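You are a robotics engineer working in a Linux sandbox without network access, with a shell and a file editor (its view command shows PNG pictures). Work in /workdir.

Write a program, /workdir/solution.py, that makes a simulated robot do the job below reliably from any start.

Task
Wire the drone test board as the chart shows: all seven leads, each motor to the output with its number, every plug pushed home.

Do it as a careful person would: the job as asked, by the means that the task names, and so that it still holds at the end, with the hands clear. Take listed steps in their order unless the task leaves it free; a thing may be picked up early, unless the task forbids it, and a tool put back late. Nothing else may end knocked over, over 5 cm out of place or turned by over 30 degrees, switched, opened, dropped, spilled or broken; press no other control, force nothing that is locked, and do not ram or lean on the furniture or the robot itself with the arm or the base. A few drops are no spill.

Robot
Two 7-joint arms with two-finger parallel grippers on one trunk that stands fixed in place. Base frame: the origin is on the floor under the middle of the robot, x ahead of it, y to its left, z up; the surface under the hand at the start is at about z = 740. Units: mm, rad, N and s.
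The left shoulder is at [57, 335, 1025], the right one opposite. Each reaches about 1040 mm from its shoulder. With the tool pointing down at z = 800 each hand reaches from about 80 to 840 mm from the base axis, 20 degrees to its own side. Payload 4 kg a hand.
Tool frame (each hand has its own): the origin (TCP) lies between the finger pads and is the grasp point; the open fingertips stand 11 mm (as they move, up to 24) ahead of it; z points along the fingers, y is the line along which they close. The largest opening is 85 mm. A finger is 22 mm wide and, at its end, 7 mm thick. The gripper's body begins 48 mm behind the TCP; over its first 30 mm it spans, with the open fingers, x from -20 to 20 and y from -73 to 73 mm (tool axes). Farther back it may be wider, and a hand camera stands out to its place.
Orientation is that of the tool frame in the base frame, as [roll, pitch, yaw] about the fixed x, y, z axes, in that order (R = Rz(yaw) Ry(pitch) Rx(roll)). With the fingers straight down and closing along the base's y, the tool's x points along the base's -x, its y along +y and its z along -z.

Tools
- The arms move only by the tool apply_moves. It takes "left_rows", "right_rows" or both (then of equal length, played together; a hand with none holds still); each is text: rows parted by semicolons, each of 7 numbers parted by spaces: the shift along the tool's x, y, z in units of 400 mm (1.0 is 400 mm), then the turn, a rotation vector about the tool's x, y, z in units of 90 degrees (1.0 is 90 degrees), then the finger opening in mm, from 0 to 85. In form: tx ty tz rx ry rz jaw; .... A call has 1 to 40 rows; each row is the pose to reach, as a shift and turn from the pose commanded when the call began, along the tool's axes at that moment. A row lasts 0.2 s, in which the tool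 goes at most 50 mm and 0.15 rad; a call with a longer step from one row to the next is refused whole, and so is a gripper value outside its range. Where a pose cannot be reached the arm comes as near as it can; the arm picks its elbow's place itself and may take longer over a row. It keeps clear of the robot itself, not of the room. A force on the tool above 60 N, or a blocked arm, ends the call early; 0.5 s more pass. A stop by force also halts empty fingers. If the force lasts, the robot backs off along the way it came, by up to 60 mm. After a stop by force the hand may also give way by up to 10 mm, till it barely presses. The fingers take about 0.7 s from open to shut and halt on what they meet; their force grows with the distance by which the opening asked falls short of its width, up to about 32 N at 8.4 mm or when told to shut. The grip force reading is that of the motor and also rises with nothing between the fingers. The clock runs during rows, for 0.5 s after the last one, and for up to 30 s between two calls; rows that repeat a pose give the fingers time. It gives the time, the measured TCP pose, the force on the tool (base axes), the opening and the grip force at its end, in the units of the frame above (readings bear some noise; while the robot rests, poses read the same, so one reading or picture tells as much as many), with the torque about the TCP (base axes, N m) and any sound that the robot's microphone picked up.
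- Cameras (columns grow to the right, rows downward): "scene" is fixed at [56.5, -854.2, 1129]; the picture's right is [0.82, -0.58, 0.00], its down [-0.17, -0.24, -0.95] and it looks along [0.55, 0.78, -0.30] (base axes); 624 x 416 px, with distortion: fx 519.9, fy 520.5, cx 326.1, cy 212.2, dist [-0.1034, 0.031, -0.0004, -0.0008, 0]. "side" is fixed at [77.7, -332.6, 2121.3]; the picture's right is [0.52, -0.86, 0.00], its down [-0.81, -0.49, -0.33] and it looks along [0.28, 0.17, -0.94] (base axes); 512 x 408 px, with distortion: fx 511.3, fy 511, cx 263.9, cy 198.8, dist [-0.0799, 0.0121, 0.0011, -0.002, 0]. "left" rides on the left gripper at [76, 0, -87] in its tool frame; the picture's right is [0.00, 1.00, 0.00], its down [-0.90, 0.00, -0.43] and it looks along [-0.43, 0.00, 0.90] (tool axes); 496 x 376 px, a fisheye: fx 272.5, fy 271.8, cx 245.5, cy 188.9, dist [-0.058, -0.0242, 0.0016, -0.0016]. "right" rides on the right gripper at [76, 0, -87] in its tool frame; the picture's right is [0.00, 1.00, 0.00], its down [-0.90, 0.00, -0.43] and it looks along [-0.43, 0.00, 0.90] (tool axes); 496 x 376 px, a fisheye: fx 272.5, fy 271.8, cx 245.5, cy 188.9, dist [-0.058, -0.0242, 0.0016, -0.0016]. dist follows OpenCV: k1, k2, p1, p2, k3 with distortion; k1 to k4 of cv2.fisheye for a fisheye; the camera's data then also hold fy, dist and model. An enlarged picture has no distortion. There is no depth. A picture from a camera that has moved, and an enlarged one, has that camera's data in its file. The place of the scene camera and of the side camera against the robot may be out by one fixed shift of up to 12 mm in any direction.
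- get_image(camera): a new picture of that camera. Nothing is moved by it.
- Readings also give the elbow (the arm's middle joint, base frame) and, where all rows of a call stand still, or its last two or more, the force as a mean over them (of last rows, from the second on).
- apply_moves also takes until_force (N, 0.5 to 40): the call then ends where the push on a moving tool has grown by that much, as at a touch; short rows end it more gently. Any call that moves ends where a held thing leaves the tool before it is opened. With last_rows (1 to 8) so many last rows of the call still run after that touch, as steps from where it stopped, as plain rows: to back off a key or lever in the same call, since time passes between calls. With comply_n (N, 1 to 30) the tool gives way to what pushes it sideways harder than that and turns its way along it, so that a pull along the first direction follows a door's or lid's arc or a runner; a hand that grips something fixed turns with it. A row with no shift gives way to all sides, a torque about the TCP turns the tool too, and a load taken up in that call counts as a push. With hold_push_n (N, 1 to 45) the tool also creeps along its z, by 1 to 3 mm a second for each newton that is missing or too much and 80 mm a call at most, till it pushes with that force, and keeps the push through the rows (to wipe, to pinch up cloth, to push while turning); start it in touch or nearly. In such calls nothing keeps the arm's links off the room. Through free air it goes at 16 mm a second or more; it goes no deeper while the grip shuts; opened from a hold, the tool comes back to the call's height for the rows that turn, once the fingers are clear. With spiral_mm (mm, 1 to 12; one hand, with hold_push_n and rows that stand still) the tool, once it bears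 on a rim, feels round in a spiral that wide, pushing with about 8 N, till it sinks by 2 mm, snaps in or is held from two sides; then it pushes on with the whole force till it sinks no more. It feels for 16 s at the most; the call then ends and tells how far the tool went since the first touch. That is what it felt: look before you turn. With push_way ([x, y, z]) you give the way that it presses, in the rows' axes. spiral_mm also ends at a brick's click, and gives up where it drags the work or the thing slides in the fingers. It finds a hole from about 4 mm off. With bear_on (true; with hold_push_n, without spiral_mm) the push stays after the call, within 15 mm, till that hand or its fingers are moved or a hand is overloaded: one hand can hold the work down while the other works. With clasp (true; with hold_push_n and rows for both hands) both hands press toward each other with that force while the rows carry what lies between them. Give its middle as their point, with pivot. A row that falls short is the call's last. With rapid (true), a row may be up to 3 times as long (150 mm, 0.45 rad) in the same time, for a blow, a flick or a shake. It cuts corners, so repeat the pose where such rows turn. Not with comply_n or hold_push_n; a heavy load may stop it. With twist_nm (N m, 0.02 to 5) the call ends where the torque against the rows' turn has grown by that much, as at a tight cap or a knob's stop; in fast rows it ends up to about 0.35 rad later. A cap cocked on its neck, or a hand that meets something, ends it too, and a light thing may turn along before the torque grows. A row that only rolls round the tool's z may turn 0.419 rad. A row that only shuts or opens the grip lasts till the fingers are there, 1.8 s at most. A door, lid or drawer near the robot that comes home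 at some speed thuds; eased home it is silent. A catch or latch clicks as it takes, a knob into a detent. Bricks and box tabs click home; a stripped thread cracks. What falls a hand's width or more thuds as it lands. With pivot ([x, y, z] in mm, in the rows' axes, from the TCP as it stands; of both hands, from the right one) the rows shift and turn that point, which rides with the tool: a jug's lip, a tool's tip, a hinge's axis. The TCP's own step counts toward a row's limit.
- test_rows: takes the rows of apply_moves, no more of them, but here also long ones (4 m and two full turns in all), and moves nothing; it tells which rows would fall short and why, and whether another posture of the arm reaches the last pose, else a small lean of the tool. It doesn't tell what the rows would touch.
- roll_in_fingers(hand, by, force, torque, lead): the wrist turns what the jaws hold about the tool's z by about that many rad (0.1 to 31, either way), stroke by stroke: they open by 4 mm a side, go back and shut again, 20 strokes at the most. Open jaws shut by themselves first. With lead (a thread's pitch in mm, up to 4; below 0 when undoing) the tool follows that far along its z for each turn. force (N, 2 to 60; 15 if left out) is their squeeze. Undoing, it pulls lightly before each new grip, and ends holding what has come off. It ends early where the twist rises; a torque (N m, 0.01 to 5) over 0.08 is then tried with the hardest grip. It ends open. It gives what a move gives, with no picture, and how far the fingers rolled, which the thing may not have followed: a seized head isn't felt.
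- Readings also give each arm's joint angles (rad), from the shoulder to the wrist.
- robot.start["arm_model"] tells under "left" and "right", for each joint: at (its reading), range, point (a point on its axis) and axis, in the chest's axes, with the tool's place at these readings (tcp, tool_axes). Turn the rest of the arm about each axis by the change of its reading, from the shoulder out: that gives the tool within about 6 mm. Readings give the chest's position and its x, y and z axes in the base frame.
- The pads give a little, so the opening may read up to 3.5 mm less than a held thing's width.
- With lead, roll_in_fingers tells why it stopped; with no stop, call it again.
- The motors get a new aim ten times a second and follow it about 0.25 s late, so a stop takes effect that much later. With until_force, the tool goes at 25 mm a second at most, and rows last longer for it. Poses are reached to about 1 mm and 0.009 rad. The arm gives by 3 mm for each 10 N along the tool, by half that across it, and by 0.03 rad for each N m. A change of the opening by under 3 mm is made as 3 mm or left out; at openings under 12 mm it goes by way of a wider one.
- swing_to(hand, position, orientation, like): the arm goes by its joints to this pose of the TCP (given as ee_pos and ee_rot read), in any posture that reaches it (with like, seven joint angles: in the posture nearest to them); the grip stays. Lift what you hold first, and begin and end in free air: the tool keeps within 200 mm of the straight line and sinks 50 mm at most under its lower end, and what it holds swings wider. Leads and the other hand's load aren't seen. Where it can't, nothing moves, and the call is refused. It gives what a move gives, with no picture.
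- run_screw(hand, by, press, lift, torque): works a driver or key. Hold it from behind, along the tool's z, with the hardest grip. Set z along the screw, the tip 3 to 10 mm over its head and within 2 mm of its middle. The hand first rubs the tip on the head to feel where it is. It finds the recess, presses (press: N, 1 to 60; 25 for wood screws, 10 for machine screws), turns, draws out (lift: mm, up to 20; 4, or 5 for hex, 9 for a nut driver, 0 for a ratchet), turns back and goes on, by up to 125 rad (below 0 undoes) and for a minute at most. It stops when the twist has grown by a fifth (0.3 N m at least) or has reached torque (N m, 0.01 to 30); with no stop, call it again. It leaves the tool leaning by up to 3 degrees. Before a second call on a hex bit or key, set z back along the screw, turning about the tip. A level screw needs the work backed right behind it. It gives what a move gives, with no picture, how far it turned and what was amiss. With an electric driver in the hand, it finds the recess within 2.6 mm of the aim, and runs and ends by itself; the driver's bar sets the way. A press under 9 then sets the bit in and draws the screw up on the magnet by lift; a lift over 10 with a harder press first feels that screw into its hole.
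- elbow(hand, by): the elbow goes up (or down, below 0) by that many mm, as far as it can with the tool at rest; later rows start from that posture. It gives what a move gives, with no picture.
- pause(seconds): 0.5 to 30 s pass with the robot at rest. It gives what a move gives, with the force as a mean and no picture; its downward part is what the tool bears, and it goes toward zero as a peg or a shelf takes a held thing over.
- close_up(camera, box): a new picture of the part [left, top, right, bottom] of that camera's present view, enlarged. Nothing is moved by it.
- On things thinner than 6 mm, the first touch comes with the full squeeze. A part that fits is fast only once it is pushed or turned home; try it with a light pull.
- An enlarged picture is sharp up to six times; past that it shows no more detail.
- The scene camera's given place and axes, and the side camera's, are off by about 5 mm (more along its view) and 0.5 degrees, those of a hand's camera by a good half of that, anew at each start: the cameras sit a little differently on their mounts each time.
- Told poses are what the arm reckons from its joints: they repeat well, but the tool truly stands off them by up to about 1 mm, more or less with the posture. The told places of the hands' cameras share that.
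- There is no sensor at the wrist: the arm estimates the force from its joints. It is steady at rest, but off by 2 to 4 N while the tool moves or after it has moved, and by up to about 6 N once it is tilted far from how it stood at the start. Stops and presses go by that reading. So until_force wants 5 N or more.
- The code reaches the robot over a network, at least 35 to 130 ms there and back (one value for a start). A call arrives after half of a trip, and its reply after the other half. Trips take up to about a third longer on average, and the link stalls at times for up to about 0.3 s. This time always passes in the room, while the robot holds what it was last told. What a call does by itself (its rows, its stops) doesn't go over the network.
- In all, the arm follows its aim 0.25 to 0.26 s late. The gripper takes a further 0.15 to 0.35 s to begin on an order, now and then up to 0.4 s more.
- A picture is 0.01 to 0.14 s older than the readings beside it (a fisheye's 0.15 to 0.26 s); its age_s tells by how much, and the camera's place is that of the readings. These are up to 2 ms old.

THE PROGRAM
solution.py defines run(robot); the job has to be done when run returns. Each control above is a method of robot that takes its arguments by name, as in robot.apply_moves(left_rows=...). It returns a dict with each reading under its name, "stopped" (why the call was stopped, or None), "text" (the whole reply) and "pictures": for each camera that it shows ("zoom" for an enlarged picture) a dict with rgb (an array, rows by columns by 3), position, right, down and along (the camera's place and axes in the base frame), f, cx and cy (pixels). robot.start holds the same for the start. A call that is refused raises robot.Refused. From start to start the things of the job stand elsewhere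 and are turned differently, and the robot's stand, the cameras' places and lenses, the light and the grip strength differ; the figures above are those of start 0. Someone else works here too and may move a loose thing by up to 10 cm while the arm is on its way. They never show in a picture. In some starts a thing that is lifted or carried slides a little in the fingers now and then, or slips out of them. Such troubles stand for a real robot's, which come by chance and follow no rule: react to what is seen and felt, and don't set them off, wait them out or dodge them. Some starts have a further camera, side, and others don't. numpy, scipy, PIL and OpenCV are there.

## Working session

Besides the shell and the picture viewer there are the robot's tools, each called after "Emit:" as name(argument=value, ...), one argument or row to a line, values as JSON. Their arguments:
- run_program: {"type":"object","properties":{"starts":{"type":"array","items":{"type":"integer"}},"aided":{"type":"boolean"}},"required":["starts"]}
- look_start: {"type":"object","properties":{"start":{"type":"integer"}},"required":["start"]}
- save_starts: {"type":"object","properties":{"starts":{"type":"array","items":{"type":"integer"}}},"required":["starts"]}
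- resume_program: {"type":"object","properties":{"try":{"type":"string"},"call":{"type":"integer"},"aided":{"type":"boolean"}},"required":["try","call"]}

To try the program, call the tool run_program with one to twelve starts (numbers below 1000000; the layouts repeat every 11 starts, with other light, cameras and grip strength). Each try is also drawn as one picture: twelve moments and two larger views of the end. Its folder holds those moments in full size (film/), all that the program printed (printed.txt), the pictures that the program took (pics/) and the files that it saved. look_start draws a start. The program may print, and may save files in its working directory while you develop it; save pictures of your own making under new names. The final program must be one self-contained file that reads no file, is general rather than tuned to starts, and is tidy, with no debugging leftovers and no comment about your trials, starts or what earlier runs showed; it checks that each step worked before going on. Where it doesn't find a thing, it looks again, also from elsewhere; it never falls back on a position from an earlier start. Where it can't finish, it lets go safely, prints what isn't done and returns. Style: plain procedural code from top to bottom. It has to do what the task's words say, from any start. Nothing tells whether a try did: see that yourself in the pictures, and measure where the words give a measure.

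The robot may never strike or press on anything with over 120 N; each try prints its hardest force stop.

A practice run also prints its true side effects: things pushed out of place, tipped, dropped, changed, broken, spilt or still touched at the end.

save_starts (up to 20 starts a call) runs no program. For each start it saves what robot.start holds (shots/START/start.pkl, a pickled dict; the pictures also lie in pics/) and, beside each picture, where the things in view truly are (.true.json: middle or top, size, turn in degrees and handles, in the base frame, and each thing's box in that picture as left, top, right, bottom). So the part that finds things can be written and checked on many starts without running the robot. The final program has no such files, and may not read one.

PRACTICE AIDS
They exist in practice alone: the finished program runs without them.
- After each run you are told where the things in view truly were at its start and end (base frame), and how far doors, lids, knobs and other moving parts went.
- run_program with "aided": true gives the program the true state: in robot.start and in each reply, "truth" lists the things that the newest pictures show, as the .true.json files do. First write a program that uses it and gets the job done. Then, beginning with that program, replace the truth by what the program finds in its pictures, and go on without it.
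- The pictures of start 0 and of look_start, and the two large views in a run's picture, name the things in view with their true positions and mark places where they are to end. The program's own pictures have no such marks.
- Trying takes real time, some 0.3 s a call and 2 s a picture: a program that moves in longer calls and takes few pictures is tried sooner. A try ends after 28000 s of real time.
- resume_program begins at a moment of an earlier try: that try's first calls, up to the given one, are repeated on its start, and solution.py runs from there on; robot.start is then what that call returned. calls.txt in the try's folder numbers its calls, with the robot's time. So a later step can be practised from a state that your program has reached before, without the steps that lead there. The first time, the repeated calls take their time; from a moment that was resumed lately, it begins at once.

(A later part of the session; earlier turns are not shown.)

```bash
cd /workdir; cat src/e_task.py | sed -n 1,380p
```

```text
# ---------------------------------------------------------------- taking a lead up
# A plug is pushed in from the plugging grip: the fingers on its narrow sides, the tool leaning by LEAN
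# from its axis so that the cable passes the gripper and the camera sees the pins. A lying plug can't
# be gripped so; a hanging one can. So one hand lifts the lead and the hands take turns at its hanging end.
# A hand's grip is None, "flat" (as taken from the table), "good" (the plugging grip) or "poor" (slid).

LEAN = 32.0
PLUGGING_GRIP = inverse(frame([0, 0, -19], turn(Y, -LEAN)) @ frame([0, 0, -13]))
FINGER_REACH = 23.0
STRIP_X = 445.0
STANDBY = 140.0
OVER_LEADS = 190.0
TWISTS = (-45.0, 70.0)


def on_board(rig, points):
    return np.all(abs(carry(inverse(rig.board), points)[..., :2]) < BOARD_HALF, axis=-1)


def above(rig, hand, place, height):
    """The upright pose over a place at this height above the table, or the nearest that the arm reaches."""
    return within_reach(hand, frame([*place[:2], rig.table + height], DOWN))


def times_near(places, place):
    return sum(np.linalg.norm(place - other) < 16 for other in places)


def lying_plugs(rig, hand, on_edge):
    """What may be plugs of the wanted kind on the table under a hand's camera, as (merit, place) pairs."""
    view = look(rig, hand)
    poses = [lying(rig.lead, view["pose"][:3, 3] + 80 * X, rig.table, a, on_edge) for a in range(0, 360, 12)]
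    found = [(score, middle(plug)) for score, plug in search_plug(view, rig.lead, poses, Z, 300, 0.8, cable=22, count=10)]
    note(rig, "survey", view, found=[(round(s, 2), *np.round(p[:2]).tolist()) for s, p in found if s > 0.15])
    eye = view["pose"][:3, 3]
    return [(score - 0.25 * ramp(place[0], 560, 700) - 0.1 * times_near(rig.visited, place), place)
            for score, place in found if score > 0.2 and not any(
                on_board(rig, place + (eye - place) * height / (eye[2] - rig.table)) for height in (0, 30, 60))]


def crowding(rig, view, spot, width):
    """How much lies where the open fingers go to both sides of a spot: 0 for bare table. The board counts
    most, and so does a spot at which the fingers have missed before."""
    along, across, side = np.meshgrid(np.arange(-13, 14.0), np.arange(5, 15.0) + width / 2, (-1, 1))
    points = carry(spot, np.stack([along, side * across, 0 * along], axis=-1)).reshape(-1, 2, 3)
    bare = colour_maps(sample(view["rgb"], project(view, points)), table_tints(view["rgb"]))["table"] > 0.3
    tried = sum(np.exp(-np.sum((inverse(spot) @ grasp)[:2, 3] ** 2 / [150, 25])) for grasp in rig.missed)
    return 2 * np.mean(~bare) + 10 * np.mean(on_board(rig, points)) + tried


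def examine_lying(rig, place):
    """Looks at a place from close by with the nearer hand: the plug that lies there and how to grip it, or None."""
    kind, hand = rig.lead, "left" if place[1] > rig.board[1, 3] else "right"
    rig.visited.append(place)
    rig.jaw[hand] = 35
    move(rig, {hand: [above(rig, hand, place, 225)], OTHER[hand]: [rest_pose(OTHER[hand])]}, settle=0)
    move(rig, {hand: [above(rig, hand, place, 105)]}, settle=2)
    view = look(rig, hand, place, 60)
    fits = []
    for on_edge in (False, True):
        poses = [lying(kind, place, rig.table, a, on_edge) for a in range(0, 360, 10)]
        (score, rough), = search_plug(view, kind, poses, Z, 20, 1.6, cable=16, count=1)
        spread = [4, 1, 4, 5, 10, 5] if on_edge else [1, 4, 4, 10, 5, 5]
        for start in (spun(rough, a) for a in (-6, 0, 6) if score > 0.15):
            plug, share = fit_plug([view], kind, start, start, spread, (3, 2, 1.2, 0.6, 0.4))
            fits.append((share + 0.5 * score - 0.1 * on_edge, on_edge, plug))
    merit, on_edge, plug = max(fits, key=lambda fit: fit[0], default=(0, False, None))
    note(rig, "lying", view, kind, plug, merits=np.array([f[0] for f in fits]), edge=on_edge, band=fits and band_side(view, plug))
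    if merit < 0.55 or on_board(rig, middle(plug)):
        return None
    width = PLUGS[kind]["body"][0 if on_edge else 1]
    centre = frame([*middle(plug)[:2], rig.table + 8], turn(Z, heading(plug[:3, 2]) - 180) @ DOWN)
    crowded = {(x, y): crowding(rig, view, centre @ frame([x, y, 0]), width) for x in range(-16, 21, 4) for y in (-4, 0, 4)}
    x, y = min(crowded, key=lambda shift: crowded[shift] + (shift[0] / 32) ** 2 + (shift[1] / 14) ** 2)
    note(rig, "room", crowded=crowded[x, y], shift=(x, y))
    grasp = centre @ frame([x, y, 8 - FINGER_REACH - (2 if crowded[x, y] < 0.05 else 5.2)])
    if apart(within_reach(hand, grasp), grasp)[0] > 0:
        return None
    handy = kind != "red" or on_edge or band_side(view, plug) < 0
    misses = sum(apart(grasp, other)[0] < 40 for other in rig.missed)
    return SimpleNamespace(hand=hand, grasp=grasp, width=width, doubt=2 * (misses // 3) + (not handy))


def find_lead(rig):
    """A plug of the wanted kind on the table: if possible one that the fingers have not kept missing and,
    of a red lead, the end whose band suits the hand-over."""
    seen, doubtful = [], []
    for hand in HANDS:
        take_posture(rig, hand)
        set_elbow(rig, hand, 78)
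    for on_edge in (False, True):
        for x, y in ((505, 310), (440, 140), (600, 340), (450, 470)):
            rig.jaw.update(left=85, right=85)
            move(rig, {hand: [frame([x, SIDE[hand] * y, 965], DOWN)] for hand in HANDS})
            found = [pair for hand in HANDS for pair in lying_plugs(rig, hand, on_edge)]
            for _, place in sorted(found, key=lambda pair: -pair[0]):
                if times_near(seen, place):
                    continue
                seen.append(place)
                plug = examine_lying(rig, place)
                if plug and not plug.doubt:
                    return plug
                doubtful += [(plug.doubt, place)] if plug else []
                move(rig, {hand: [above(rig, hand, tool(rig, hand)[:3, 3], 225)] for hand in HANDS}, settle=0)
        plug = doubtful and examine_lying(rig, min(doubtful, key=lambda pair: pair[0])[1])
        if plug:
            return plug
    rig.stuck += 3
    raise Trouble(f"no {rig.lead} lead is to be seen")


def pick_up(rig):
    """Finds a lead on the table and lifts it by one plug."""
    plug = find_lead(rig)
    hand, grasp = plug.hand, plug.grasp
    rig.jaw[hand] = plug.width + 12
    wrist = np.degrees(joints(rig, hand)[6])
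    roll = np.degrees(rotvec(tool(rig, hand)[:3, :3].T @ grasp[:3, :3])[2])
    roll = SIDE[hand] * (wrap(wrist + SIDE[hand] * roll) - wrist)
    halfway = rolled(frame([*grasp[:2, 3], tool(rig, hand)[2, 3] - 20], tool(rig, hand)[:3, :3]), roll)[0]
    move(rig, {hand: [within_reach(hand, halfway), shifted(grasp, 40 * Z), shifted(grasp, 16 * Z)]})
    move(rig, {hand: [grasp]}, step=8, until_force=8)
    if tool(rig, hand)[2, 3] > rig.table + FINGER_REACH + 7.5 or not 8 < set_jaw(rig, hand, 0) < PLUGS[rig.lead]["body"][1] + 5:
        rig.missed.append(grasp)
        raise Trouble("the fingers missed the lying plug")
    rig.grip[hand] = "flat"
    along_cable = -grasp[:3, 0] * [1, 1, 0]
    wrist = np.degrees(joints(rig, hand)[6])
    slack = frame([0, 0, 0], turn(Z, SIDE[hand] * (np.clip(wrist, -140, 120) - wrist)))
    move(rig, {hand: [within_reach(hand, shifted(grasp @ slack, rise * Z + run * along_cable))
                      for rise, run in ((40, 0), (170, 90), (330, 110))]}, step=35, settle=0)
    bring_round(rig, hand)


def bring_round(rig, hand):
    """Turns a lifted lead where it hangs, which sheds any lead that lay across it, and carries it round the board."""
    at = tool(rig, hand)
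    x, y, _ = carry(at, [-100, 0, 0])
    aside = np.clip(SIDE[hand] * (y - rig.board[1, 3]) + 100, 370, 520)
    place = [np.clip(x, 540, 630), rig.board[1, 3] + SIDE[hand] * aside, rig.table + 350]
    if abs(wrap(heading(-at[:3, 0]) + SIDE[hand] * 45)) > 90:
        with suppress(Trouble):
            move(rig, {hand: [frame(place, at[:3, :3])]}, settle=0)
        set_elbow(rig, hand, 80)
        unwind(rig, hand)
        move(rig, {hand: [frame(place, DOWN)]}, settle=0)
        set_elbow(rig, hand, 80)
    corner = [STRIP_X + 5, SIDE[hand] * 390, rig.table + 350]
    move(rig, {hand: [within_reach(hand, frame(place, facing(hand))), frame(corner, facing(hand))]}, step=35, settle=0)


# ---------------------------------------------------------------- handing it over

def facing(hand):
    """The axes of a hanging plug that this hand can take from its own side."""
    return turn(Z, -SIDE[hand] * 90) @ DOWN


def grip_width(rig, hand):
    return PLUGS[rig.kind[hand]]["body"][1]


def hanging_place(rig, hand):
    """Where this hand takes the plug that hangs from the other."""
    return np.array([STRIP_X, SIDE[hand] * 30, rig.table + (90 if rig.grip[OTHER[hand]] == "flat" else 170)])


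def upturned(hand, tilt, bearing, roll):
    """A plugging grip whose plug points upward but for a tilt toward a bearing, counted from the plug that hangs from it."""
    way = turn(Z, -SIDE[hand] * bearing) @ X
    axes = turn(np.cross(Z, way), tilt) @ turn(Z, SIDE[hand] * roll)
    return grasp_pose(plug_at(0.9 * tilt * way + (288 - tilt ** 2 / 150) * Z, axes))


def passage(rig, hand):
    """The pose through which a hand turns its plug up or down without straightening its wrist."""
    return shifted(upturned(hand, 85, 15, 100), [STRIP_X, -SIDE[hand] * 30, rig.table + 90])


def showing_pose(rig, hand, twist=0.0):
    """Where a hand holds its plug so that the lead's other plug hangs in front of the board, twisted so far."""
    place = frame(hanging_place(rig, OTHER[hand]), turn(Z, -SIDE[hand] * twist))
    if rig.grip[hand] == "flat":
        return place @ frame([0, SIDE[hand] * 100, 255], facing(hand))
    return shifted(place @ upturned(hand, 25, 28, 90), 12 * X)


def points_down(rig, hand):
    return tool(rig, hand)[2, 2] < -0.4


def grasp_pose(plug, back=0.0, lean=LEAN):
    """The tool's pose that has a plug in the plugging grip, or stands so far back from that."""
    return plug @ frame([0, 0, -19], turn(Y, -lean)) @ frame([0, 0, -13 - back])


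def approach(rig, hand, pose):
    """Turns an empty hand round the hanging plug to a pose, in stages, with its elbow set anew before each."""
    start = tool(rig, hand)
    stages = int(apart(start, pose)[1] // 32) + 1
    for stage in range(1, stages + 1):
        if joints(rig, hand)[5] > 0:
            raise Trouble(f"the {hand} wrist has turned over")
        set_elbow(rig, hand, 88)
        move(rig, {hand: [between(start, pose, stage / stages)]}, settle=2 * (stage == stages))


def hanging_spots(view, kind, expected):
    """What may be the hanging plug in a view, as (score, pose) pairs; it is looked for at several distances."""
    way = unit(view["pose"][:3, 3] - middle(expected))
    return [found for nearer in (-20, 20, 60, 100) for found in search_plug(
        view, kind, leaning(shifted(expected, nearer * way), (0, 25, 50), (0, 60, 120)), Z, 105 - nearer / 3, 1.0, 8, 3)]


def watch_hanging(rig, hand, expected):
    """Waits till the hanging plug has stopped swinging; gives a view of it and the spots where it may be."""
    seconds = 6.0
    for _ in range(6):
        wait(rig, seconds)
        views = []
        for _ in range(3):
            views.append(look(rig, hand, middle(expected), 100))
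            time.sleep(0.2)
        spots = hanging_spots(views[0], rig.kind[hand], expected)
        score, rough = max(spots, key=lambda spot: spot[0])
        places = [middle(search_plug(view, rig.kind[hand], [rough], Z, 40, 1.4, cable=8)[0][1]) for view in views]
        swing = np.linalg.norm(np.ptp(places, axis=0))
        note(rig, "hanging", views[0], rig.kind[hand], rough, swing=swing, score=score)
        if swing < 2.5:
            return views[2], spots
        seconds = float(np.clip(3 * np.log(swing / 1.5), 2, 8))
    raise Trouble("the hanging plug does not come to rest")


def locate_hanging(rig, hand, expected):
    """The pose of the hanging plug from views from two sides, and these views."""
    first, spots = watch_hanging(rig, hand, expected)
    approach(rig, hand, grasp_pose(spun(expected, SIDE[hand] * 28), STANDBY))
    second = look(rig, hand, middle(expected), 100)
    matches = []
    for score, plug in hanging_spots(second, rig.kind[hand], expected):
        for first_score, first_plug in spots:
            place, miss = crossing([first, second], [middle(first_plug), middle(plug)])
            doubt = (miss / 5) ** 2 + sum(np.sum((place - middle(p)) ** 2) for p in (first_plug, plug)) / 70 ** 2
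            if place[2] > rig.table + 60 and np.linalg.norm(place - middle(expected)) < 130:
                matches.append((score * first_score * np.exp(-doubt), place))
    tried = []
    for merit, place in sorted(matches, key=lambda match: -match[0]):
        if merit < 0.005 or len(tried) == 3 or times_near(tried, place):
            continue
        tried.append(place)
        note(rig, "wide", second, merit=merit, place=place)
        upright, views = plug_at(place, expected[:3, :3]), [first, look(rig, hand, place, 45)]
        plug, share = plug_in_views(views, rig.kind[hand], upright, (0,))
        if share < 0.75:
            plug, share = plug_in_views(views, rig.kind[hand], upright, (0, 16, 32, 48, 64, 80))
        note(rig, "second", views[1], rig.kind[hand], plug, share=share)
        if share > 0.5:
            break
    else:
        note(rig, "unseen", second)
        raise Trouble("the hanging plug is not to be made out")
    band = sum(band_side(view, plug) for view in views)
    backwards = band < 0 if rig.kind[hand] == "red" else abs(wrap(turned_away(hand, plug) + 5)) > 90
    return plug @ frame([0, 0, 0], turn(Z, 180 * backwards)), views


def turned_away(hand, plug):
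    """By how many degrees a hanging plug is turned from facing a hand toward facing the robot."""
    return SIDE[hand] * wrap(heading(plug[:3, 1]) - heading(facing(hand)[:, 1]))


def plug_in_hand(rig, hand, view):
    """Measures anew how a hand holds its plug, which may have slid between the pads."""
    at = view["told"] @ inverse(rig.seat[hand])
    rough = search_held(view, rig.kind[hand], at @ rig.held[hand])
    plug, share = fit_plug([view], rig.kind[hand], rough, rough, [0.15, 0.7, 1, 0.5, 0.15, 0.3], (1, 0.7, 0.5, 0.4), held=True)
    note(rig, "held", view, rig.kind[hand], plug, share=share, moved=inverse(at @ rig.held[hand]) @ plug, grip=inverse(at @ PLUGGING_GRIP) @ plug)
    rig.held[hand] = inverse(at) @ plug
    slide = (inverse(PLUGGING_GRIP) @ rig.held[hand])[2, 3]
    rig.grip[hand] = "good" if share > 0.25 and -3.5 < slide < 8 else "poor"


def check_held(rig, hand):
    plug_in_hand(rig, hand, look(rig, hand, middle(tool(rig, hand) @ rig.held[hand]), 30))


def straighten(rig, hand, plug):
    """Takes hold of a plug that hangs askew from a bend in its cable, bends the taut cable the other way and lets go."""
    upright = turn(Z, -SIDE[hand] * 10) @ facing(hand)
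    x, y, z = upright.T @ plug[:3, 2]
    ahead, aside = kink = np.degrees([np.arctan2(-x, z), np.arcsin(y)])
    over_ahead, over_aside = unit(kink) * min(12 + 0.8 * np.linalg.norm(kink), 38)
    lean = np.clip(48 + 0.6 * ahead, 28, 65)
    grasp = frame(middle(plug), upright @ turn(X, -np.clip(0.6 * aside, -25, 25)) @ turn(Y, -lean)) @ frame([0, 0, -13])
    root = frame(13 * Z - 21 * turn(Y, lean - ahead) @ Z)
    slant = max(lean - ahead - over_ahead, 18)
    axes = upright @ turn(X, 0.5 * over_aside) @ turn(Y, -np.clip(slant, 25, 60))
    way = axes @ turn(Y, slant) @ turn(X, -over_aside) @ Z
    bent = frame(middle(plug) + 251 * Z + 225 * way, axes) @ inverse(root)
    straight = frame(middle(plug) + 21 * Z, upright @ turn(Y, -min(lean - ahead, 60))) @ inverse(root)
    rig.jaw[hand] = 60
    approach(rig, hand, grasp @ frame([0, 0, -70]))
    set_elbow(rig, hand)
    move(rig, {hand: [grasp]}, step=25)
    if set_jaw(rig, hand, 0) < 2:
        raise Trouble("the fingers missed the hanging plug")
    move(rig, {hand: [bent]}, step=20)
    move(rig, {hand: [shifted(bent, 30 * way)]}, step=2.5, until_force=5)
    move(rig, {hand: [bent, straight]}, step=20)
    set_jaw(rig, hand, 85)
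    move(rig, {hand: [straight @ frame([0, 0, -100])]}, settle=0)
    set_elbow(rig, hand)


def take_hanging(rig, hand):
    """This hand takes the plug that hangs from the other hand, in the plugging grip."""
    holder = OTHER[hand]
    held_across = is_across(rig.kind[holder]) and rig.grip[holder] != "flat"
    twist = TWISTS[1] if is_across(rig.kind[hand]) else TWISTS[0] if held_across else 0
    expected = spun(plug_at(hanging_place(rig, hand), facing(hand)), SIDE[hand] * (-14, 8, -30)[rig.stuck % 3])
    rig.jaw[hand] = 85
    for _ in range(6):
        move(rig, {holder: [showing_pose(rig, holder, twist)], hand: [grasp_pose(expected, STANDBY)]}, step=35, ease=5)
        plug, views = locate_hanging(rig, hand, expected)
        away = turned_away(hand, plug)
        ahead, aside = np.degrees(np.arcsin(-plug[2, :2]))
        note(rig, "pose", away=away, ahead=ahead, aside=aside)
        if not -35 < away < 50 and plug[2, 2] < -0.8:
            untwisted = wrap(away - twist) if rig.lead == "red" else (away - twist + 95) % 180 - 95
            wanted = np.clip(untwisted, -10, 25) - untwisted
            twist = np.clip(wanted, *TWISTS)
            if abs(wanted - twist) > 22:
                rig.stuck += 3
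                raise Trouble("the hanging plug faces the wrong way")
        elif -21 < ahead < 28 and abs(aside) < 22:
            break
        else:
            straighten(rig, hand, plug)
    else:
        raise Trouble("the hanging plug does not come to hang straight")
    rig.jaw[hand] = 60
    lean = LEAN + np.clip(ahead, -11, 22) - ahead
    approach(rig, hand, grasp_pose(plug, 55, lean))
    views.append(look(rig, hand, middle(plug), 34))
    plug, share = fit_plug(views, rig.kind[hand], plug, plug, [2, 2, 2, 2, 2, 6])
    note(rig, "closer", views[2], rig.kind[hand], plug, share=share)
    if share < 0.42:
        raise Trouble("the hanging plug's pose is not to be made out")
    move(rig, {hand: [grasp_pose(plug, 25, lean), grasp_pose(plug, 0, lean)]}, step=20)
    grip = inverse(tool(rig, hand)) @ plug
    if abs(set_jaw(rig, hand, 0) - grip_width(rig, hand)) > 1.2:
        raise Trouble("the fingers missed the hanging plug")
    rig.held[hand] = plug_at(middle(grip) * [1, 0, 1], turn(Y, np.degrees(np.arctan2(grip[0, 2], grip[2, 2]))))
    check_held(rig, hand)
    turn_down(rig, holder)


def turn_down(rig, hand):
    """If this hand holds its plug upward, turns it down again, while the other hand follows with the other plug."""
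    if not points_down(rig, hand):
        other = OTHER[hand]
        goal = side_by_side(rig, other)[0]
        move(rig, {hand: [shifted(showing_pose(rig, hand), -20 * Z)], other: [shifted(between(tool(rig, other), goal, 0.5), 20 * Z)]},
             settle=0)
        set_elbow(rig, hand, 82)
        move(rig, {hand: [passage(rig, hand), side_by_side(rig, hand)[0]], other: [goal, goal]}, settle=0)


def let_hang(rig, hand):
    """This hand lets its plug go, slanting down, while the other hand takes over holding the lead up."""
    holder = OTHER[hand]
    set_elbow(rig, holder, 97)
    midway = passage(rig, holder)
    lowering = [frame([STRIP_X + 5, SIDE[hand] * y, rig.table + z], facing(hand) @ turn(Y, -lean))
                for y, z, lean in ((170, 225, 0), (150, 185, 25), (95, 205, 45))]
    move(rig, {holder: [shifted(between(tool(rig, holder), midway, 0.5), 20 * X), midway, showing_pose(rig, holder)],
               hand: lowering})
    set_jaw(rig, hand, 60)
```

```bash
cd /workdir; cat src/e_task.py | sed -n 380,710p
```

```text
    set_jaw(rig, hand, 60)
    rig.grip[hand] = None
    move(rig, {hand: [lowering[-1] @ frame([0, 0, -70])]}, settle=0)


def put_down(rig, hand):
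    """Lays the lead that hangs from this hand out beside the board, trailing it away from the table's edge."""
    if not points_down(rig, hand):
        move(rig, {hand: [showing_pose(rig, hand), passage(rig, hand), in_front(rig, hand)]}, step=30, settle=0)
    lane = frame([450, rig.board[1, 3] + SIDE[hand] * 370, rig.table], turn(Z, SIDE[hand] * 10))
    path = [within_reach(hand, lane @ frame([run, 0, height], turn(Z, 180) @ DOWN))
            for run, height in ((100, 340), (110, 280), (190, 230), (250, 140), (270, 45))]
    corner = frame([STRIP_X + 40, SIDE[hand] * 300, rig.table + 345], facing(hand))
    move(rig, {hand: [corner, between(corner, path[0], 0.5), path[0]]}, step=25, ease=5)
    wait(rig, 8)
    with suppress(Trouble):
        move(rig, {hand: path[1:]}, step=20)
    withdraw(rig, hand)


# ---------------------------------------------------------------- plugging in

def over(rig, hand, socket, height):
    """The tool's pose that holds its plug straight over a socket, the tip that high above it."""
    return shifted(socket, (PLUGS[rig.kind[hand]]["nose"] + height) * Z) @ inverse(rig.held[hand])


def side_by_side(rig, hand):
    """The poses through which a hand goes from the hand-over till it stands beside the other, its plug turned as its socket."""
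    swing = 0 if is_across(rig.kind[hand]) else SIDE[hand] * 90
    return [grasp_pose(frame([x, SIDE[hand] * 88, rig.table + z], turn(Z, share * swing) @ facing(hand)))
            for x, z, share in ((460, 170, 0), (475, 210, 0.5), (510, 240, 1))]


def press(rig, hand, socket):
    """Pushes the held plug straight into a socket, step by step, and eases off. Tells whether it snapped, and the gap left."""
    def tip():
        return carry(tool(rig, hand) @ rig.held[hand], [0, 0, PLUGS[rig.kind[hand]]["nose"]])

    def go(goal):
        play(rig, {hand: aim}, {hand: [between(aim, goal, 0.5), goal]})
        return tool(rig, hand) if rig.reading["stopped"] else goal

    move(rig, {hand: [over(rig, hand, socket, 1.5)]}, step=5)
    aim, idle, felt = tool(rig, hand), force(rig, hand), False
    note(rig, "above", tip=tip() - socket[:3, 3])
    shift = (socket[:3, 3] - tip()) * [0.5, 0.5, 1] - 8 * Z
    snaps = rig.sounds.count("snap")
    for _ in range(18):
        tilt = rotvec(socket[:3, :3] @ (tool(rig, hand) @ rig.held[hand])[:3, :3].T)
        lever = carry(aim @ rig.held[hand], [0, 0, PLUGS[rig.kind[hand]]["nose"]])
        aim = go(frame(lever + shift, Rotation.from_rotvec(0.6 * np.clip(tilt, -0.03, 0.03)).as_matrix()) @ frame(-lever) @ aim)
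        push = force(rig, hand) - idle
        note(rig, "push", tip=tip() - socket[:3, 3], force=push, tilt=np.degrees(tilt))
        if rig.sounds.count("snap") > snaps or push[2] > 38 or rig.reading["stopped"]:
            break
        if push[2] > 9 and tip()[2] > socket[2, 3] - 3.2 and not felt:
            play(rig, {hand: aim}, {hand: [aim] * 3}, hold_push_n=12, spiral_mm=4,
                 push_way=[float(v) for v in aim[:3, :3].T @ -Z])
            aim, felt, push = tool(rig, hand), True, force(rig, hand) - idle
            note(rig, "spiral", tip=tip() - socket[:3, 3], force=push)
        shift = 0.2 * push * [1, 1, 0] - 4.5 * Z
    go(tool(rig, hand))
    note(rig, "eased", tip=tip() - socket[:3, 3], force=force(rig, hand) - idle, grip=rig.reading[hand + "_finger_force"])
    return rig.sounds.count("snap") > snaps, (tool(rig, hand) @ rig.held[hand])[2, 3] - socket[2, 3]


def pull_out(rig, hand):
    """Draws the held plug straight out of its socket."""
    pops = rig.sounds.count("pop")
    move(rig, {hand: [shifted(tool(rig, hand), 50 * Z)]}, step=5)
    rig.pops += min(rig.sounds.count("pop") - pops, 1)


def push_in(rig, hand):
    """Pushes the plug that this hand holds over its socket home, lets it go and draws back."""
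    name = rig.socket[hand]
    set_elbow(rig, hand, 80)
    for lean in (0, 4, -4):
        socket = socket_pose(rig.board, name)
        move(rig, {hand: [over(rig, hand, socket, 12)]}, step=25, settle=2)
        view = look(rig, hand, socket[:3, 3] + 25 * Z, 40)
        plug_in_hand(rig, hand, view)
        if rig.grip[hand] != "good":
            raise Trouble("the plug has slid in the fingers")
        seen, share = board_in_view(view, rig.board, [name], np.array([0.65, 0.65, 0.7, 0.1, 0.1, 0.3]), (1.5, 1, 0.6, 0.4))
        note(rig, "socket", view, name, seen, share=share, off=socket_pose(seen, name)[:3, 3] - socket[:3, 3])
        if share > 0.6:
            socket = socket_pose(seen, name)
        snapped, gap = press(rig, hand, socket @ frame([0, 0, 0], turn(Y, lean)))
        if snapped and gap > 2.1 and rig.redone.count(name) < 2:
            rig.redone.append(name)
            pull_out(rig, hand)
            raise Trouble(f"something keeps the plug {gap:.0f} mm off {name}")
        if snapped:
            break
    else:
        move(rig, {hand: [over(rig, hand, socket_pose(rig.board, name), 12)]}, step=10)
        rig.grip[hand] = "poor"
        raise Trouble(f"the plug did not snap into {name}")
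    rig.seated.add(name)
    rig.grip[hand] = None
    set_jaw(rig, hand, grip_width(rig, hand) + 14)
    at = tool(rig, hand)
    move(rig, {hand: [at @ frame([0, 0, -45]), shifted(at @ frame([0, 0, -130]), 50 * Z)]}, settle=0)
    move(rig, {hand: [rest_pose(hand)]}, settle=0)
    note(rig, "seated " + name)


def plug_first(rig, hand):
    """Both hands carry the lead to the board; this one plugs its end in while the other waits at the side."""
    move(rig, {hand: side_by_side(rig, hand) for hand in HANDS})
    for each in HANDS:
        set_elbow(rig, each, 75)
        check_held(rig, each)
        if rig.grip[each] != "good":
            raise Trouble("a plug has slid in the fingers")
    waiter = OTHER[hand]
    socket = socket_pose(rig.board, rig.socket[hand])
    aside = frame(socket[:3, 3] + [-25, SIDE[waiter] * 170, 0], socket_pose(rig.board, rig.socket[waiter])[:3, :3])
    move(rig, {hand: [over(rig, hand, socket, OVER_LEADS)], waiter: [over(rig, waiter, aside, OVER_LEADS)]}, settle=0)
    move(rig, {hand: [over(rig, hand, socket, 45)], waiter: [over(rig, waiter, aside, 60)]}, settle=0)
    push_in(rig, hand)


def plug_second(rig, hand):
    """Lifts the lead's second plug over the leads that are in place, and plugs it in."""
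    move(rig, {hand: [over(rig, hand, socket_pose(rig.board, rig.socket[hand]), 90)]}, settle=0)
    push_in(rig, hand)


def unplug(rig, hand):
    """Pulls this hand's plug out again in the plugging grip, so that the lead's other end can be taken up anew."""
    name = rig.socket[hand]
    socket = socket_pose(rig.board, name)
    rig.held[hand] = PLUGGING_GRIP
    rig.jaw[hand] = grip_width(rig, hand) + 14
    move(rig, {hand: [shifted(grasp_pose(socket, 130), 50 * Z)]}, settle=0)
    set_elbow(rig, hand, 80)
    move(rig, {hand: [grasp_pose(socket, 45), grasp_pose(socket, 15)]}, step=25)
    move(rig, {hand: [grasp_pose(socket)]}, step=8, until_force=12)
    rig.held[hand] = inverse(tool(rig, hand)) @ socket
    if abs(set_jaw(rig, hand, 0) - grip_width(rig, hand)) > 1.5:
        if opening(rig, hand) < 2:
            rig.seated.discard(name)
        raise Trouble(f"the fingers missed the plug in {name}")
    rig.grip[hand] = "good"
    rig.seated.discard(name)
    pull_out(rig, hand)
    check_held(rig, hand)
    raise_lead(rig, hand)


def in_front(rig, hand):
    """Where a plugging grip holds a lead up in front of the board, plug down."""
    return grasp_pose(frame([STRIP_X + 20, SIDE[hand] * 40, rig.table + 330], facing(hand)))


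def raise_lead(rig, hand):
    """Lifts the lead that hangs from a plugging grip clear of the board, brings it to the front and turns the plug up."""
    at = tool(rig, hand)
    if points_down(rig, hand):
        set_elbow(rig, hand, 90)
        move(rig, {hand: [within_reach(hand, shifted(at, (rig.table + 400 - at[2, 3]) * Z)), in_front(rig, hand)]}, step=25, settle=0)
        set_elbow(rig, hand, 95)
    move(rig, {hand: [passage(rig, hand)] * int(at[2, 2] < 0.4) + [showing_pose(rig, hand)]}, step=25, settle=0)


# ---------------------------------------------------------------- the job

def holders(rig):
    """The hands that still hold something; a grip whose opening has changed counts as poor."""
    for hand in HANDS:
        if rig.grip[hand] and opening(rig, hand) < 2:
            rig.grip[hand] = None
        elif rig.grip[hand] == "good" and abs(opening(rig, hand) - grip_width(rig, hand)) > 1.5:
            rig.grip[hand] = "poor"
    return [hand for hand in HANDS if rig.grip[hand]]


def regroup(rig, pair):
    """After a mishap, brings the hands to where the next step can begin; if stuck, puts the lead down."""
    wait(rig, 1)
    holding = holders(rig)
    for hand in HANDS:
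        if hand not in holding:
            withdraw(rig, hand)
    if len(holding) == 2:
        for hand in HANDS:
            turn_down(rig, hand)
        if tool(rig, holding[0])[0, 3] > 490 and tool(rig, holding[1])[0, 3] > 490:
            move(rig, {hand: [shifted(tool(rig, hand), (rig.table + 275 - tool(rig, hand)[2, 3]) * Z),
                              *side_by_side(rig, hand)[::-1]] for hand in HANDS}, step=30)
        if rig.stuck >= 3:
            let_hang(rig, min(holding, key=lambda hand: rig.grip[hand] == "good"))
            regroup(rig, pair)
    elif holding and rig.seated & set(pair):
        hand, = holding
        move(rig, {hand: [shifted(tool(rig, hand), 30 * Z)]}, step=10)
        if rig.stuck >= 2 or rig.grip[hand] != "good":
            withdraw(rig, hand)
    elif holding:
        hand, = holding
        at = tool(rig, hand)
        if apart(at, showing_pose(rig, hand))[0] > 150 and rig.grip[hand] == "flat":
            move(rig, {hand: [within_reach(hand, shifted(at, (rig.table + 350 - at[2, 3]) * Z))]}, step=25, settle=0)
            bring_round(rig, hand)
        elif rig.grip[hand] != "flat":
            raise_lead(rig, hand)
        if rig.stuck >= 3:
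            put_down(rig, hand)
            rig.stuck = 0


def next_step(rig, pair):
    """Does what comes next for a lead, by what the hands hold and what is plugged in."""
    holding = holders(rig)
    done = [hand for hand in HANDS if rig.socket[hand] in rig.seated]
    unfit = [hand for hand in holding if rig.grip[hand] != "good"]
    if done and unfit:
        raise Trouble("the plug has slid in the fingers")
    if done and holding:
        plug_second(rig, holding[0])
    elif done:
        unplug(rig, done[0])
    elif not holding:
        pick_up(rig)
    elif len(holding) == 1:
        take_hanging(rig, OTHER[holding[0]])
    elif unfit:
        let_hang(rig, min(unfit, key=lambda hand: rig.grip[hand] != "flat"))
    else:
        plug_first(rig, next(hand for hand in HANDS if rig.socket[hand] == pair[0]))


def wire_lead(rig, pair):
    """Works at one connection till both plugs are home, or till too much has gone wrong."""
    second = "left" if SOCKETS[pair[1]][2] >= 0 else "right"
    rig.socket = {OTHER[second]: pair[0], second: pair[1]}
    rig.kind = {hand: SOCKETS[name][0] for hand, name in rig.socket.items()}
    rig.lead, rig.stuck, rig.visited, rig.missed = SOCKETS[pair[0]][0], 0, [], []
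    mishaps, troubled = 0, False
    while mishaps < 14 and rig.stuck < 8 and pair in unfinished(rig):
        state = None
        try:
            if troubled:
                regroup(rig, pair)
            troubled, state = False, (holders(rig), len(rig.seated))
            next_step(rig, pair)
            rig.stuck = 0
        except Trouble as trouble:
            print(f"{pair[0]} to {pair[1]}: {str(trouble).split(';')[0]}")
            note(rig, "TROUBLE " + str(trouble), grip=rig.grip, stuck=rig.stuck)
            mishaps, troubled = mishaps + 1, True
            rig.stuck = rig.stuck + 1 if state in (None, (holders(rig), len(rig.seated))) else 0
    if troubled:
        let_go(rig, pair)


def let_go(rig, pair):
    """Puts down whatever the hands hold and takes them clear."""
    rig.stuck = 3
    for _ in range(2):
        try:
            return regroup(rig, pair)
        except Trouble as trouble:
            print(f"while letting go: {trouble}")
    for hand in holders(rig):
        with suppress(Trouble):
            at = tool(rig, hand)
            aside = [frame([600, rig.board[1, 3] + SIDE[hand] * 370, z], at[:3, :3]) for z in (at[2, 3], rig.table + 90)]
            move(rig, {hand: aside}, step=20, until_force=10)
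        with suppress(Trouble):
            withdraw(rig, hand)


def loosest_plug(rig):
    """Looks at the plugs that were home from several sides; gives the socket in which a plug shows least."""
    shares = dict.fromkeys(rig.seated, 0.0)
    for hand in HANDS:
        for axes in (DOWN @ turn(Y, -LEAN), facing(hand) @ turn(Y, -15), DOWN):
            with suppress(Trouble):
                move(rig, {hand: [aimed_at(rig, hand, carry(rig.board, [0, SIDE[hand] * 60, 20]), axes, 330)]}, settle=3)
                for name in (name for name in shares if SIDE[hand] * SOCKETS[name][2] >= 0):
                    socket = socket_pose(rig.board, name)
                    view = look(rig, hand, middle(socket), 40)
                    plug, share = fit_plug([view], SOCKETS[name][0], socket, socket, [0.7, 0.7, 0.5, 1, 1, 1], (1.5, 1, 0.8))
                    note(rig, "inspect", view, SOCKETS[name][0], plug, name=name, share=share)
                    shares[name] += share
        withdraw(rig, hand)
    return min(shares, key=shares.get)


def unfinished(rig):
    return [pair for pair in CHART if not rig.seated >= set(pair)]


def start_up(robot):
    rig = SimpleNamespace(robot=robot, reading=robot.start, sounds="", pops=0, seated=set(), redone=[], board=None, table=740.0,
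                          jaw=dict.fromkeys(HANDS, 85), grip=dict.fromkeys(HANDS), held=dict.fromkeys(HANDS),
                          mount=dict.fromkeys(HANDS, np.eye(4)), lens={}, seat={})
    for hand in HANDS:
        rig.lens[hand] = look(rig, hand)
        rig.seat[hand] = inverse(tool(rig, hand)) @ rig.lens[hand]["told"]
    return rig


def run(robot):
    rig = start_up(robot)
    for _ in range(3):
        try:
            for hand in HANDS:
                take_posture(rig, hand)
            measure_board(rig)
            break
        except Trouble as trouble:
            print(trouble)
    failures = dict.fromkeys(CHART, 0)
    for _ in range(2 * len(CHART) if rig.board is not None else 0):
        pair = min(unfinished(rig), key=failures.get, default=None)
        if pair is None or failures[pair] > 1:
            break
        wire_lead(rig, pair)
        failures[pair] += pair in unfinished(rig)
        while rig.seated and rig.sounds.count("pop") > rig.pops:
            rig.pops += 1
            rig.seated.discard(loosest_plug(rig))
    missing = [f"{a} to {b}" for a, b in unfinished(rig)]
    print("Not done: " + ", ".join(missing) if missing else "All seven leads are plugged in.")
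```

```bash
cd /workdir; cat src/d_robot.py src/c_board.py
```

```text
# ---------------------------------------------------------------- the robot

HANDS = ("left", "right")
SIDE = {"left": 1, "right": -1}
OTHER = {"left": "right", "right": "left"}
ELBOW_OUT = [-0.72, 1.0, -1.75, 1.8, -2.1, -1.6, -1.05]
WRIST_TO_TCP = 309.5
ARM_REACH = 715.0


class Trouble(Exception):
    """A step did not work out."""


def read(rig, reading):
    """Keeps the newest reading, and the sounds that came with it."""
    rig.reading = reading
    rig.sounds += " ".join(line for line in reading["text"].splitlines() if line.startswith("heard"))


def tool(rig, hand):
    return frame(rig.reading[hand + "_ee_pos"], Rotation.from_euler("xyz", rig.reading[hand + "_ee_rot"]).as_matrix())


def force(rig, hand):
    return np.array(rig.reading[hand + "_force"])


def opening(rig, hand):
    return rig.reading[hand + "_gripper_width"]


def joints(rig, hand):
    return rig.reading[hand + "_joint angles"]


def shoulder(hand):
    return np.array([60.0, SIDE[hand] * 335, 1025])


def rest_pose(hand):
    return frame([505, SIDE[hand] * 310, 965], DOWN)


def within_reach(hand, pose):
    """The pose, drawn in toward the shoulder if the arm would have to stretch out fully for it."""
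    arm = carry(pose, [0, 0, -WRIST_TO_TCP]) - shoulder(hand)
    excess = np.linalg.norm(arm[:2]) - np.sqrt(max(ARM_REACH ** 2 - arm[2] ** 2, 0))
    return shifted(pose, -max(excess, 0) * unit(arm * [1, 1, 0]))


def between(a, b, share):
    spin = Rotation.from_rotvec(share * rotvec(a[:3, :3].T @ b[:3, :3])).as_matrix()
    return frame(a[:3, 3] + share * (b[:3, 3] - a[:3, 3]), a[:3, :3] @ spin)


def play(rig, starts, paths, **options):
    """One call that takes each hand through its poses, counted from its pose in `starts`."""
    rows = {}
    for hand, poses in paths.items():
        steps = [inverse(starts[hand]) @ pose for pose in poses]
        rows[hand + "_rows"] = "; ".join(" ".join(
            f"{v:.6f}" for v in (*step[:3, 3] / 400, *rotvec(step[:3, :3]) / (np.pi / 2), rig.jaw[hand])) for step in steps)
    try:
        read(rig, rig.robot.apply_moves(**rows, **options))
    except rig.robot.Refused as refusal:
        raise Trouble(f"a move was refused: {refusal}")


def move(rig, goals, step=45.0, settle=1, ease=3, **options):
    """Takes hands together through their lists of poses, speeding up and slowing down over `ease` rows."""
    ways = {hand: [tool(rig, hand), *poses] for hand, poses in goals.items()}
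    legs = np.max([[max(mm / step, degrees / 8, 1e-3) for mm, degrees in map(apart, way, way[1:])]
                   for way in ways.values()], axis=0)
    marks = np.r_[0, np.cumsum(legs)]
    speeds = np.convolve(np.ones(int(np.ceil(marks[-1]))), np.ones(ease))
    places = np.interp(np.cumsum(speeds) / speeds.sum() * marks[-1], marks, np.arange(len(marks)))
    places = np.r_[places, [len(legs)] * settle]
    starts = np.minimum(places.astype(int), len(legs) - 1)
    poses = {hand: [way[0]] + [between(way[i], way[i + 1], place - i) for i, place in zip(starts, places)]
             for hand, way in ways.items()}
    first = 0
    while first < len(places):
        last = first + 1
        while last < min(len(places), first + 40) and all(apart(p[first], p[last + 1])[1] < 165 for p in poses.values()):
            last += 1
        play(rig, {hand: p[first] for hand, p in poses.items()},
             {hand: p[first + 1:last + 1] for hand, p in poses.items()}, **options)
        first = last
        if rig.reading["stopped"]:
            if options:
                return
            raise Trouble(rig.reading["stopped"])
    for hand, way in ways.items():
        mm, degrees = apart(tool(rig, hand), way[-1])
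        if not options and (mm > 8 or degrees > 5):
            raise Trouble(f"the {hand} hand ended {mm:.0f} mm and {degrees:.0f} degrees short of its goal")


def set_jaw(rig, hand, width):
    rig.jaw[hand] = width
    play(rig, {hand: np.eye(4)}, {hand: [np.eye(4)]})
    return opening(rig, hand)


def wait(rig, seconds):
    read(rig, rig.robot.pause(seconds=seconds))


def elbow_circle(rig, hand):
    """The elbow's place on its circle round the line from shoulder to wrist, upward and outward, and the circle's slope."""
    along = unit(carry(tool(rig, hand), [0, 0, -WRIST_TO_TCP]) - shoulder(hand))
    up = unit(Z - along * along[2])
    return (rig.reading[hand + "_elbow"] - shoulder(hand)) @ np.c_[up, SIDE[hand] * np.cross(up, along)], up[2]


def set_elbow(rig, hand, degrees=85.0):
    """Swings the elbow out to this angle from the upright, which keeps the wrist bent in all poses of the job."""
    elbow, slope = elbow_circle(rig, hand)
    if abs(heading(elbow) - degrees) > 12:
        rise = slope * (np.linalg.norm(elbow) * np.cos(np.radians(degrees)) - elbow[0])
        with suppress(rig.robot.Refused):
            read(rig, rig.robot.elbow(hand=hand, by=float(np.clip(rise, -300, 300))))


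def in_posture(rig, hand):
    """Whether an arm has its elbow out and its wrist turned over and bent downward."""
    return joints(rig, hand)[4] < -0.8 and joints(rig, hand)[5] < 0 and heading(elbow_circle(rig, hand)[0]) > 25


def rolled(pose, degrees):
    """Two poses that lead through a roll of up to a full turn about the tool's own axis."""
    return [pose @ frame([0, 0, 0], turn(Z, share * degrees)) for share in (0.5, 1)]


def unwind(rig, hand):
    """Rolls the wrist back toward the middle of its range, from where the shortest turn to any pose is free."""
    angle = np.degrees(joints(rig, hand)[6])
    excess = angle - np.clip(angle, -110, 70)
    if abs(excess) > 5:
        move(rig, {hand: rolled(tool(rig, hand), -SIDE[hand] * excess)}, settle=0)


def look(rig, hand, around=None, size=0.0):
    """A view from a hand's camera: the whole picture, or enlarged `size` mm to all sides of a point."""
    if around is None:
        return as_view(rig.robot.get_image(camera=hand)["pictures"][hand], rig.mount[hand])
    lens = rig.lens[hand]
    camera = tool(rig, hand) @ rig.seat[hand] @ rig.mount[hand]
    half = np.clip(size * lens["focal"][0] / np.linalg.norm(around - camera[:3, 3]), 42, 150)
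    centre = np.clip(project(lens, around, camera), half, np.array(lens["rgb"].shape[1::-1]) - 1 - half)
    box = [int(v) for v in (*(centre - half), *(centre + half))]
    return as_view(rig.robot.close_up(camera=hand, box=box)["pictures"]["zoom"], rig.mount[hand])


def aimed_at(rig, hand, point, axes, distance):
    """The tool pose with these axes whose camera has a point a little above the middle of its picture."""
    seat = rig.seat[hand]
    return frame(point - axes @ carry(seat, distance * unit(np.array([0, -0.15, 1]))), axes)


def take_posture(rig, hand):
    """Brings an empty arm to the posture that reaches all poses of the job."""
    for x, y, z in ((450, 280, 950), (500, 330, 1000), (430, 350, 1040), (540, 300, 960), (470, 400, 980)):
        if in_posture(rig, hand):
            return
        place = [x, SIDE[hand] * y, z]
        try:
            read(rig, rig.robot.swing_to(hand=hand, position=place, orientation=[np.pi, 0, np.pi], like=ELBOW_OUT))
        except rig.robot.Refused:
            with suppress(Trouble):
                move(rig, {hand: [frame(place, DOWN)]})
    if not in_posture(rig, hand):
        raise Trouble(f"the {hand} arm found no way to its working posture")


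def withdraw(rig, hand):
    """Opens a hand a little, draws it back from whatever is between its fingers and takes it to its place of rest."""
    rig.grip[hand] = None
    if opening(rig, hand) < 34:
        set_jaw(rig, hand, 35)
    if apart(tool(rig, hand), rest_pose(hand))[0] > 10:
        back = within_reach(hand, tool(rig, hand) @ frame([0, 0, -60]))
        with suppress(Trouble):
            move(rig, {hand: [back, within_reach(hand, shifted(back, max(990 - back[2, 3], 0) * Z))]}, settle=0)
    take_posture(rig, hand)
    unwind(rig, hand)
    move(rig, {hand: [rest_pose(hand)]}, settle=0)


def measure_board(rig):
    """Finds the board, and from three views of it with each hand how the hands' cameras truly sit."""
    for hand, x, y in (("right", 520, -120), ("left", 520, 100), ("right", 600, -250), ("left", 600, 250)):
        move(rig, {hand: [frame([x, y, 1010], DOWN)]})
        board = search_board(look(rig, hand), rig.table + SOCKET_HEIGHT)
        if board is not None:
            break
        move(rig, {hand: [rest_pose(hand)]})
    else:
        raise Trouble("the board is not to be seen")
    sights = []
    for hand in (hand, OTHER[hand]):
        for axes in (turn(Z, -SIDE[hand] * 70) @ DOWN, turn(Z, SIDE[hand] * 25) @ DOWN, DOWN @ turn(Y, -LEAN)):
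            move(rig, {hand: [aimed_at(rig, hand, board[:3, 3], axes, 230)]}, settle=3)
            view = look(rig, hand)
            rough = search_board(view, board[2, 3])
            if rough is not None:
                seen, share = board_in_view(view, rough, SOCKETS, np.array([8, 8, 8, 1, 1, 3]), (4, 3, 2, 1.2, 1))
                note(rig, "sight", share=share)
                if share > 0.55:
                    sights.append((hand, view["told"], seen))
        move(rig, {hand: [rest_pose(hand)]})
    if len(sights) < 3:
        raise Trouble("the board's sockets are not to be made out")
    rig.board, rig.mount = solve_mounts(sights, board)
    rig.table = rig.board[2, 3] - SOCKET_HEIGHT
    note(rig, "board", board=rig.board, left=rig.mount["left"], right=rig.mount["right"])

# ---------------------------------------------------------------- the board
# The board's frame lies in the middle of the plane of its sockets, x away from the robot.

SOCKETS = {
    "MOTOR 1": ("red", 54, -128), "OUT 1": ("red", 54, -56), "OUT 3": ("red", 54, 56), "MOTOR 3": ("red", 54, 128),
    "OUT 4": ("red", 10, -56), "OUT 2": ("red", 10, 56), "MOTOR 4": ("red", -54, -128), "MOTOR 2": ("red", -54, 128),
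    "hub 12 V": ("black", 32, 0), "computer 12 V": ("black", -52, 0),
    "USB": ("white", -52, -46), "CAMERA": ("white across", 2, -128),
    "LAN": ("blue", -52, 46), "SCANNER": ("blue across", 2, 128),
}
# The chart's connections, those far from the robot first so that no plug stands in a later one's way, and
# of each the inner end first. The camera and the scanner lie behind a motor's lead and are reached from the side.
CHART = [("OUT 1", "MOTOR 1"), ("OUT 3", "MOTOR 3"), ("hub 12 V", "computer 12 V"),
         ("OUT 4", "MOTOR 4"), ("OUT 2", "MOTOR 2"), ("USB", "CAMERA"), ("LAN", "SCANNER")]
SOCKET_HEIGHT = 36.0
BOARD_HALF = np.array([88.0, 205.0])


def socket_pose(board, name):
    """The pose of a plug that is home in this socket."""
    kind, x, y = SOCKETS[name]
    return board @ frame([x, y, 0], turn(Z, -90 * np.sign(y) * is_across(kind)) @ DOWN)


def rectangle(half_x, low_y, high_y):
    corners = np.array([(-half_x, low_y, 0), (half_x, low_y, 0), (half_x, high_y, 0), (-half_x, high_y, 0)])
    sides = np.roll(corners, -1, axis=0) - corners
    return [(c + share * s, unit(s)) for c, s in zip(corners, sides) for share in np.linspace(0.15, 0.85, 7)]


def circle(y, radius):
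    return [(np.array([radius * np.cos(a), y + radius * np.sin(a), 0]), np.array([-np.sin(a), np.cos(a), 0]))
            for a in np.arange(16) * np.pi / 8]


def socket_outlines(names):
    """Points and tangents, in the board's frame, of the outlines that these sockets show."""
    shapes = {"red": rectangle(7.1, -12.1, 18.1) + circle(5.5, 2.95) + circle(-5.5, 2.23), "black": circle(0, 3.12) * 2,
              "white": rectangle(2.78, -6.57, 6.57), "blue": rectangle(4.45, -6.45, 6.45)}
    pairs = [(point + [x, y, 0], way) for kind, x, y in map(SOCKETS.get, names) for point, way in shapes[kind.split()[0]]]
    return np.array([p for p, _ in pairs]), np.array([w for _, w in pairs])


def search_board(view, level):
    """The board's rough pose, from the pattern of its eight yellow and red sockets, or None."""
    xs, ys = np.arange(330, 900, 1.0), np.arange(-450, 450, 1.0)
    pixels = project(view, np.dstack([*np.meshgrid(xs, ys, indexing="ij"), np.full((len(xs), len(ys)), level)]))
    maps = colour_maps(sample(view["rgb"], pixels), table_tints(view["rgb"]))
    marks = np.float32(np.maximum(maps["yellow"], maps["red"]) * in_picture(view, pixels))
    marks = cv2.morphologyEx(marks, cv2.MORPH_CLOSE, np.ones((8, 8)))
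    blobs = np.clip(cv2.blur(marks, (31, 15)) - cv2.blur(marks, (45, 29)), 0, 1)
    pattern = np.array([(x, y + 3, 0) for kind, x, y in SOCKETS.values() if kind == "red"], float)
    best = (0.25, None)
    for degrees in np.arange(-25, 25.1, 1):
        cells = np.round(pattern @ turn(Z, degrees).T).astype(int)
        votes = np.mean([np.roll(blobs, -cell[:2], axis=(0, 1)) for cell in cells], axis=0)
        i, j = np.unravel_index(votes.argmax(), votes.shape)
        if votes[i, j] > best[0]:
            best = (votes[i, j], frame([xs[i], ys[j], level], turn(Z, degrees)))
    return best[1]


def board_in_view(view, board, names, spread, reaches):
    """Lays socket outlines onto a view's edges: the board's pose as that view tells it, and the share that fits."""
    points, tangents = socket_outlines(names)
    centre = frame(points.mean(axis=0))
    scale = view["focal"][0] / np.linalg.norm(carry(board, points[0]) - view["pose"][:3, 3])

    def pose_of(six):
        return board @ centre @ nudge(six) @ inverse(centre)

    def gaps(six):
        return np.sum((project(view, carry(pose_of(six), points)) - found) * normals, axis=1) / scale

    six, warm = np.zeros(6), dict(view, rgb=np.repeat(view["rgb"][..., :1] - view["rgb"][..., 2:], 3, axis=2))
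    for reach in reaches:
        pose = pose_of(six)
        found, normals, weights = edge_marks(view if reach < 2 else warm, carry(pose, points),
                                             tangents @ pose[:3, :3].T, max(1.5, reach * scale))
        six = fit_to_edges(gaps, weights, six, spread, reach / 3)
    return pose_of(six), float(np.mean((abs(gaps(six)) < max(0.25, 0.7 / scale)) * np.minimum(2 * weights, 1)))


def solve_mounts(sights, board):
    """The board's pose and each hand camera's true seat, from (hand, told camera pose, board as seen) triples."""
    def misfit(values):
        guess = board @ nudge(np.r_[values[:3], 0, 0, values[3]])
        gaps = [values[4:] / np.tile([2.5] * 3 + [0.3] * 3, 2)]
        for hand, told, seen in sights:
            seat = nudge(values[4:10] if hand == "left" else values[10:])
            gap = inverse(guess) @ told @ seat @ inverse(told) @ seen
            gaps.append(np.r_[gap[:3, 3] / 0.5, np.degrees(rotvec(gap[:3, :3])) / 0.15])
        return np.concatenate(gaps)

    values = least_squares(misfit, np.zeros(16), loss="soft_l1", f_scale=2).x
    return board @ nudge(np.r_[values[:3], 0, 0, values[3]]), {"left": nudge(values[4:10]), "right": nudge(values[10:])}
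```

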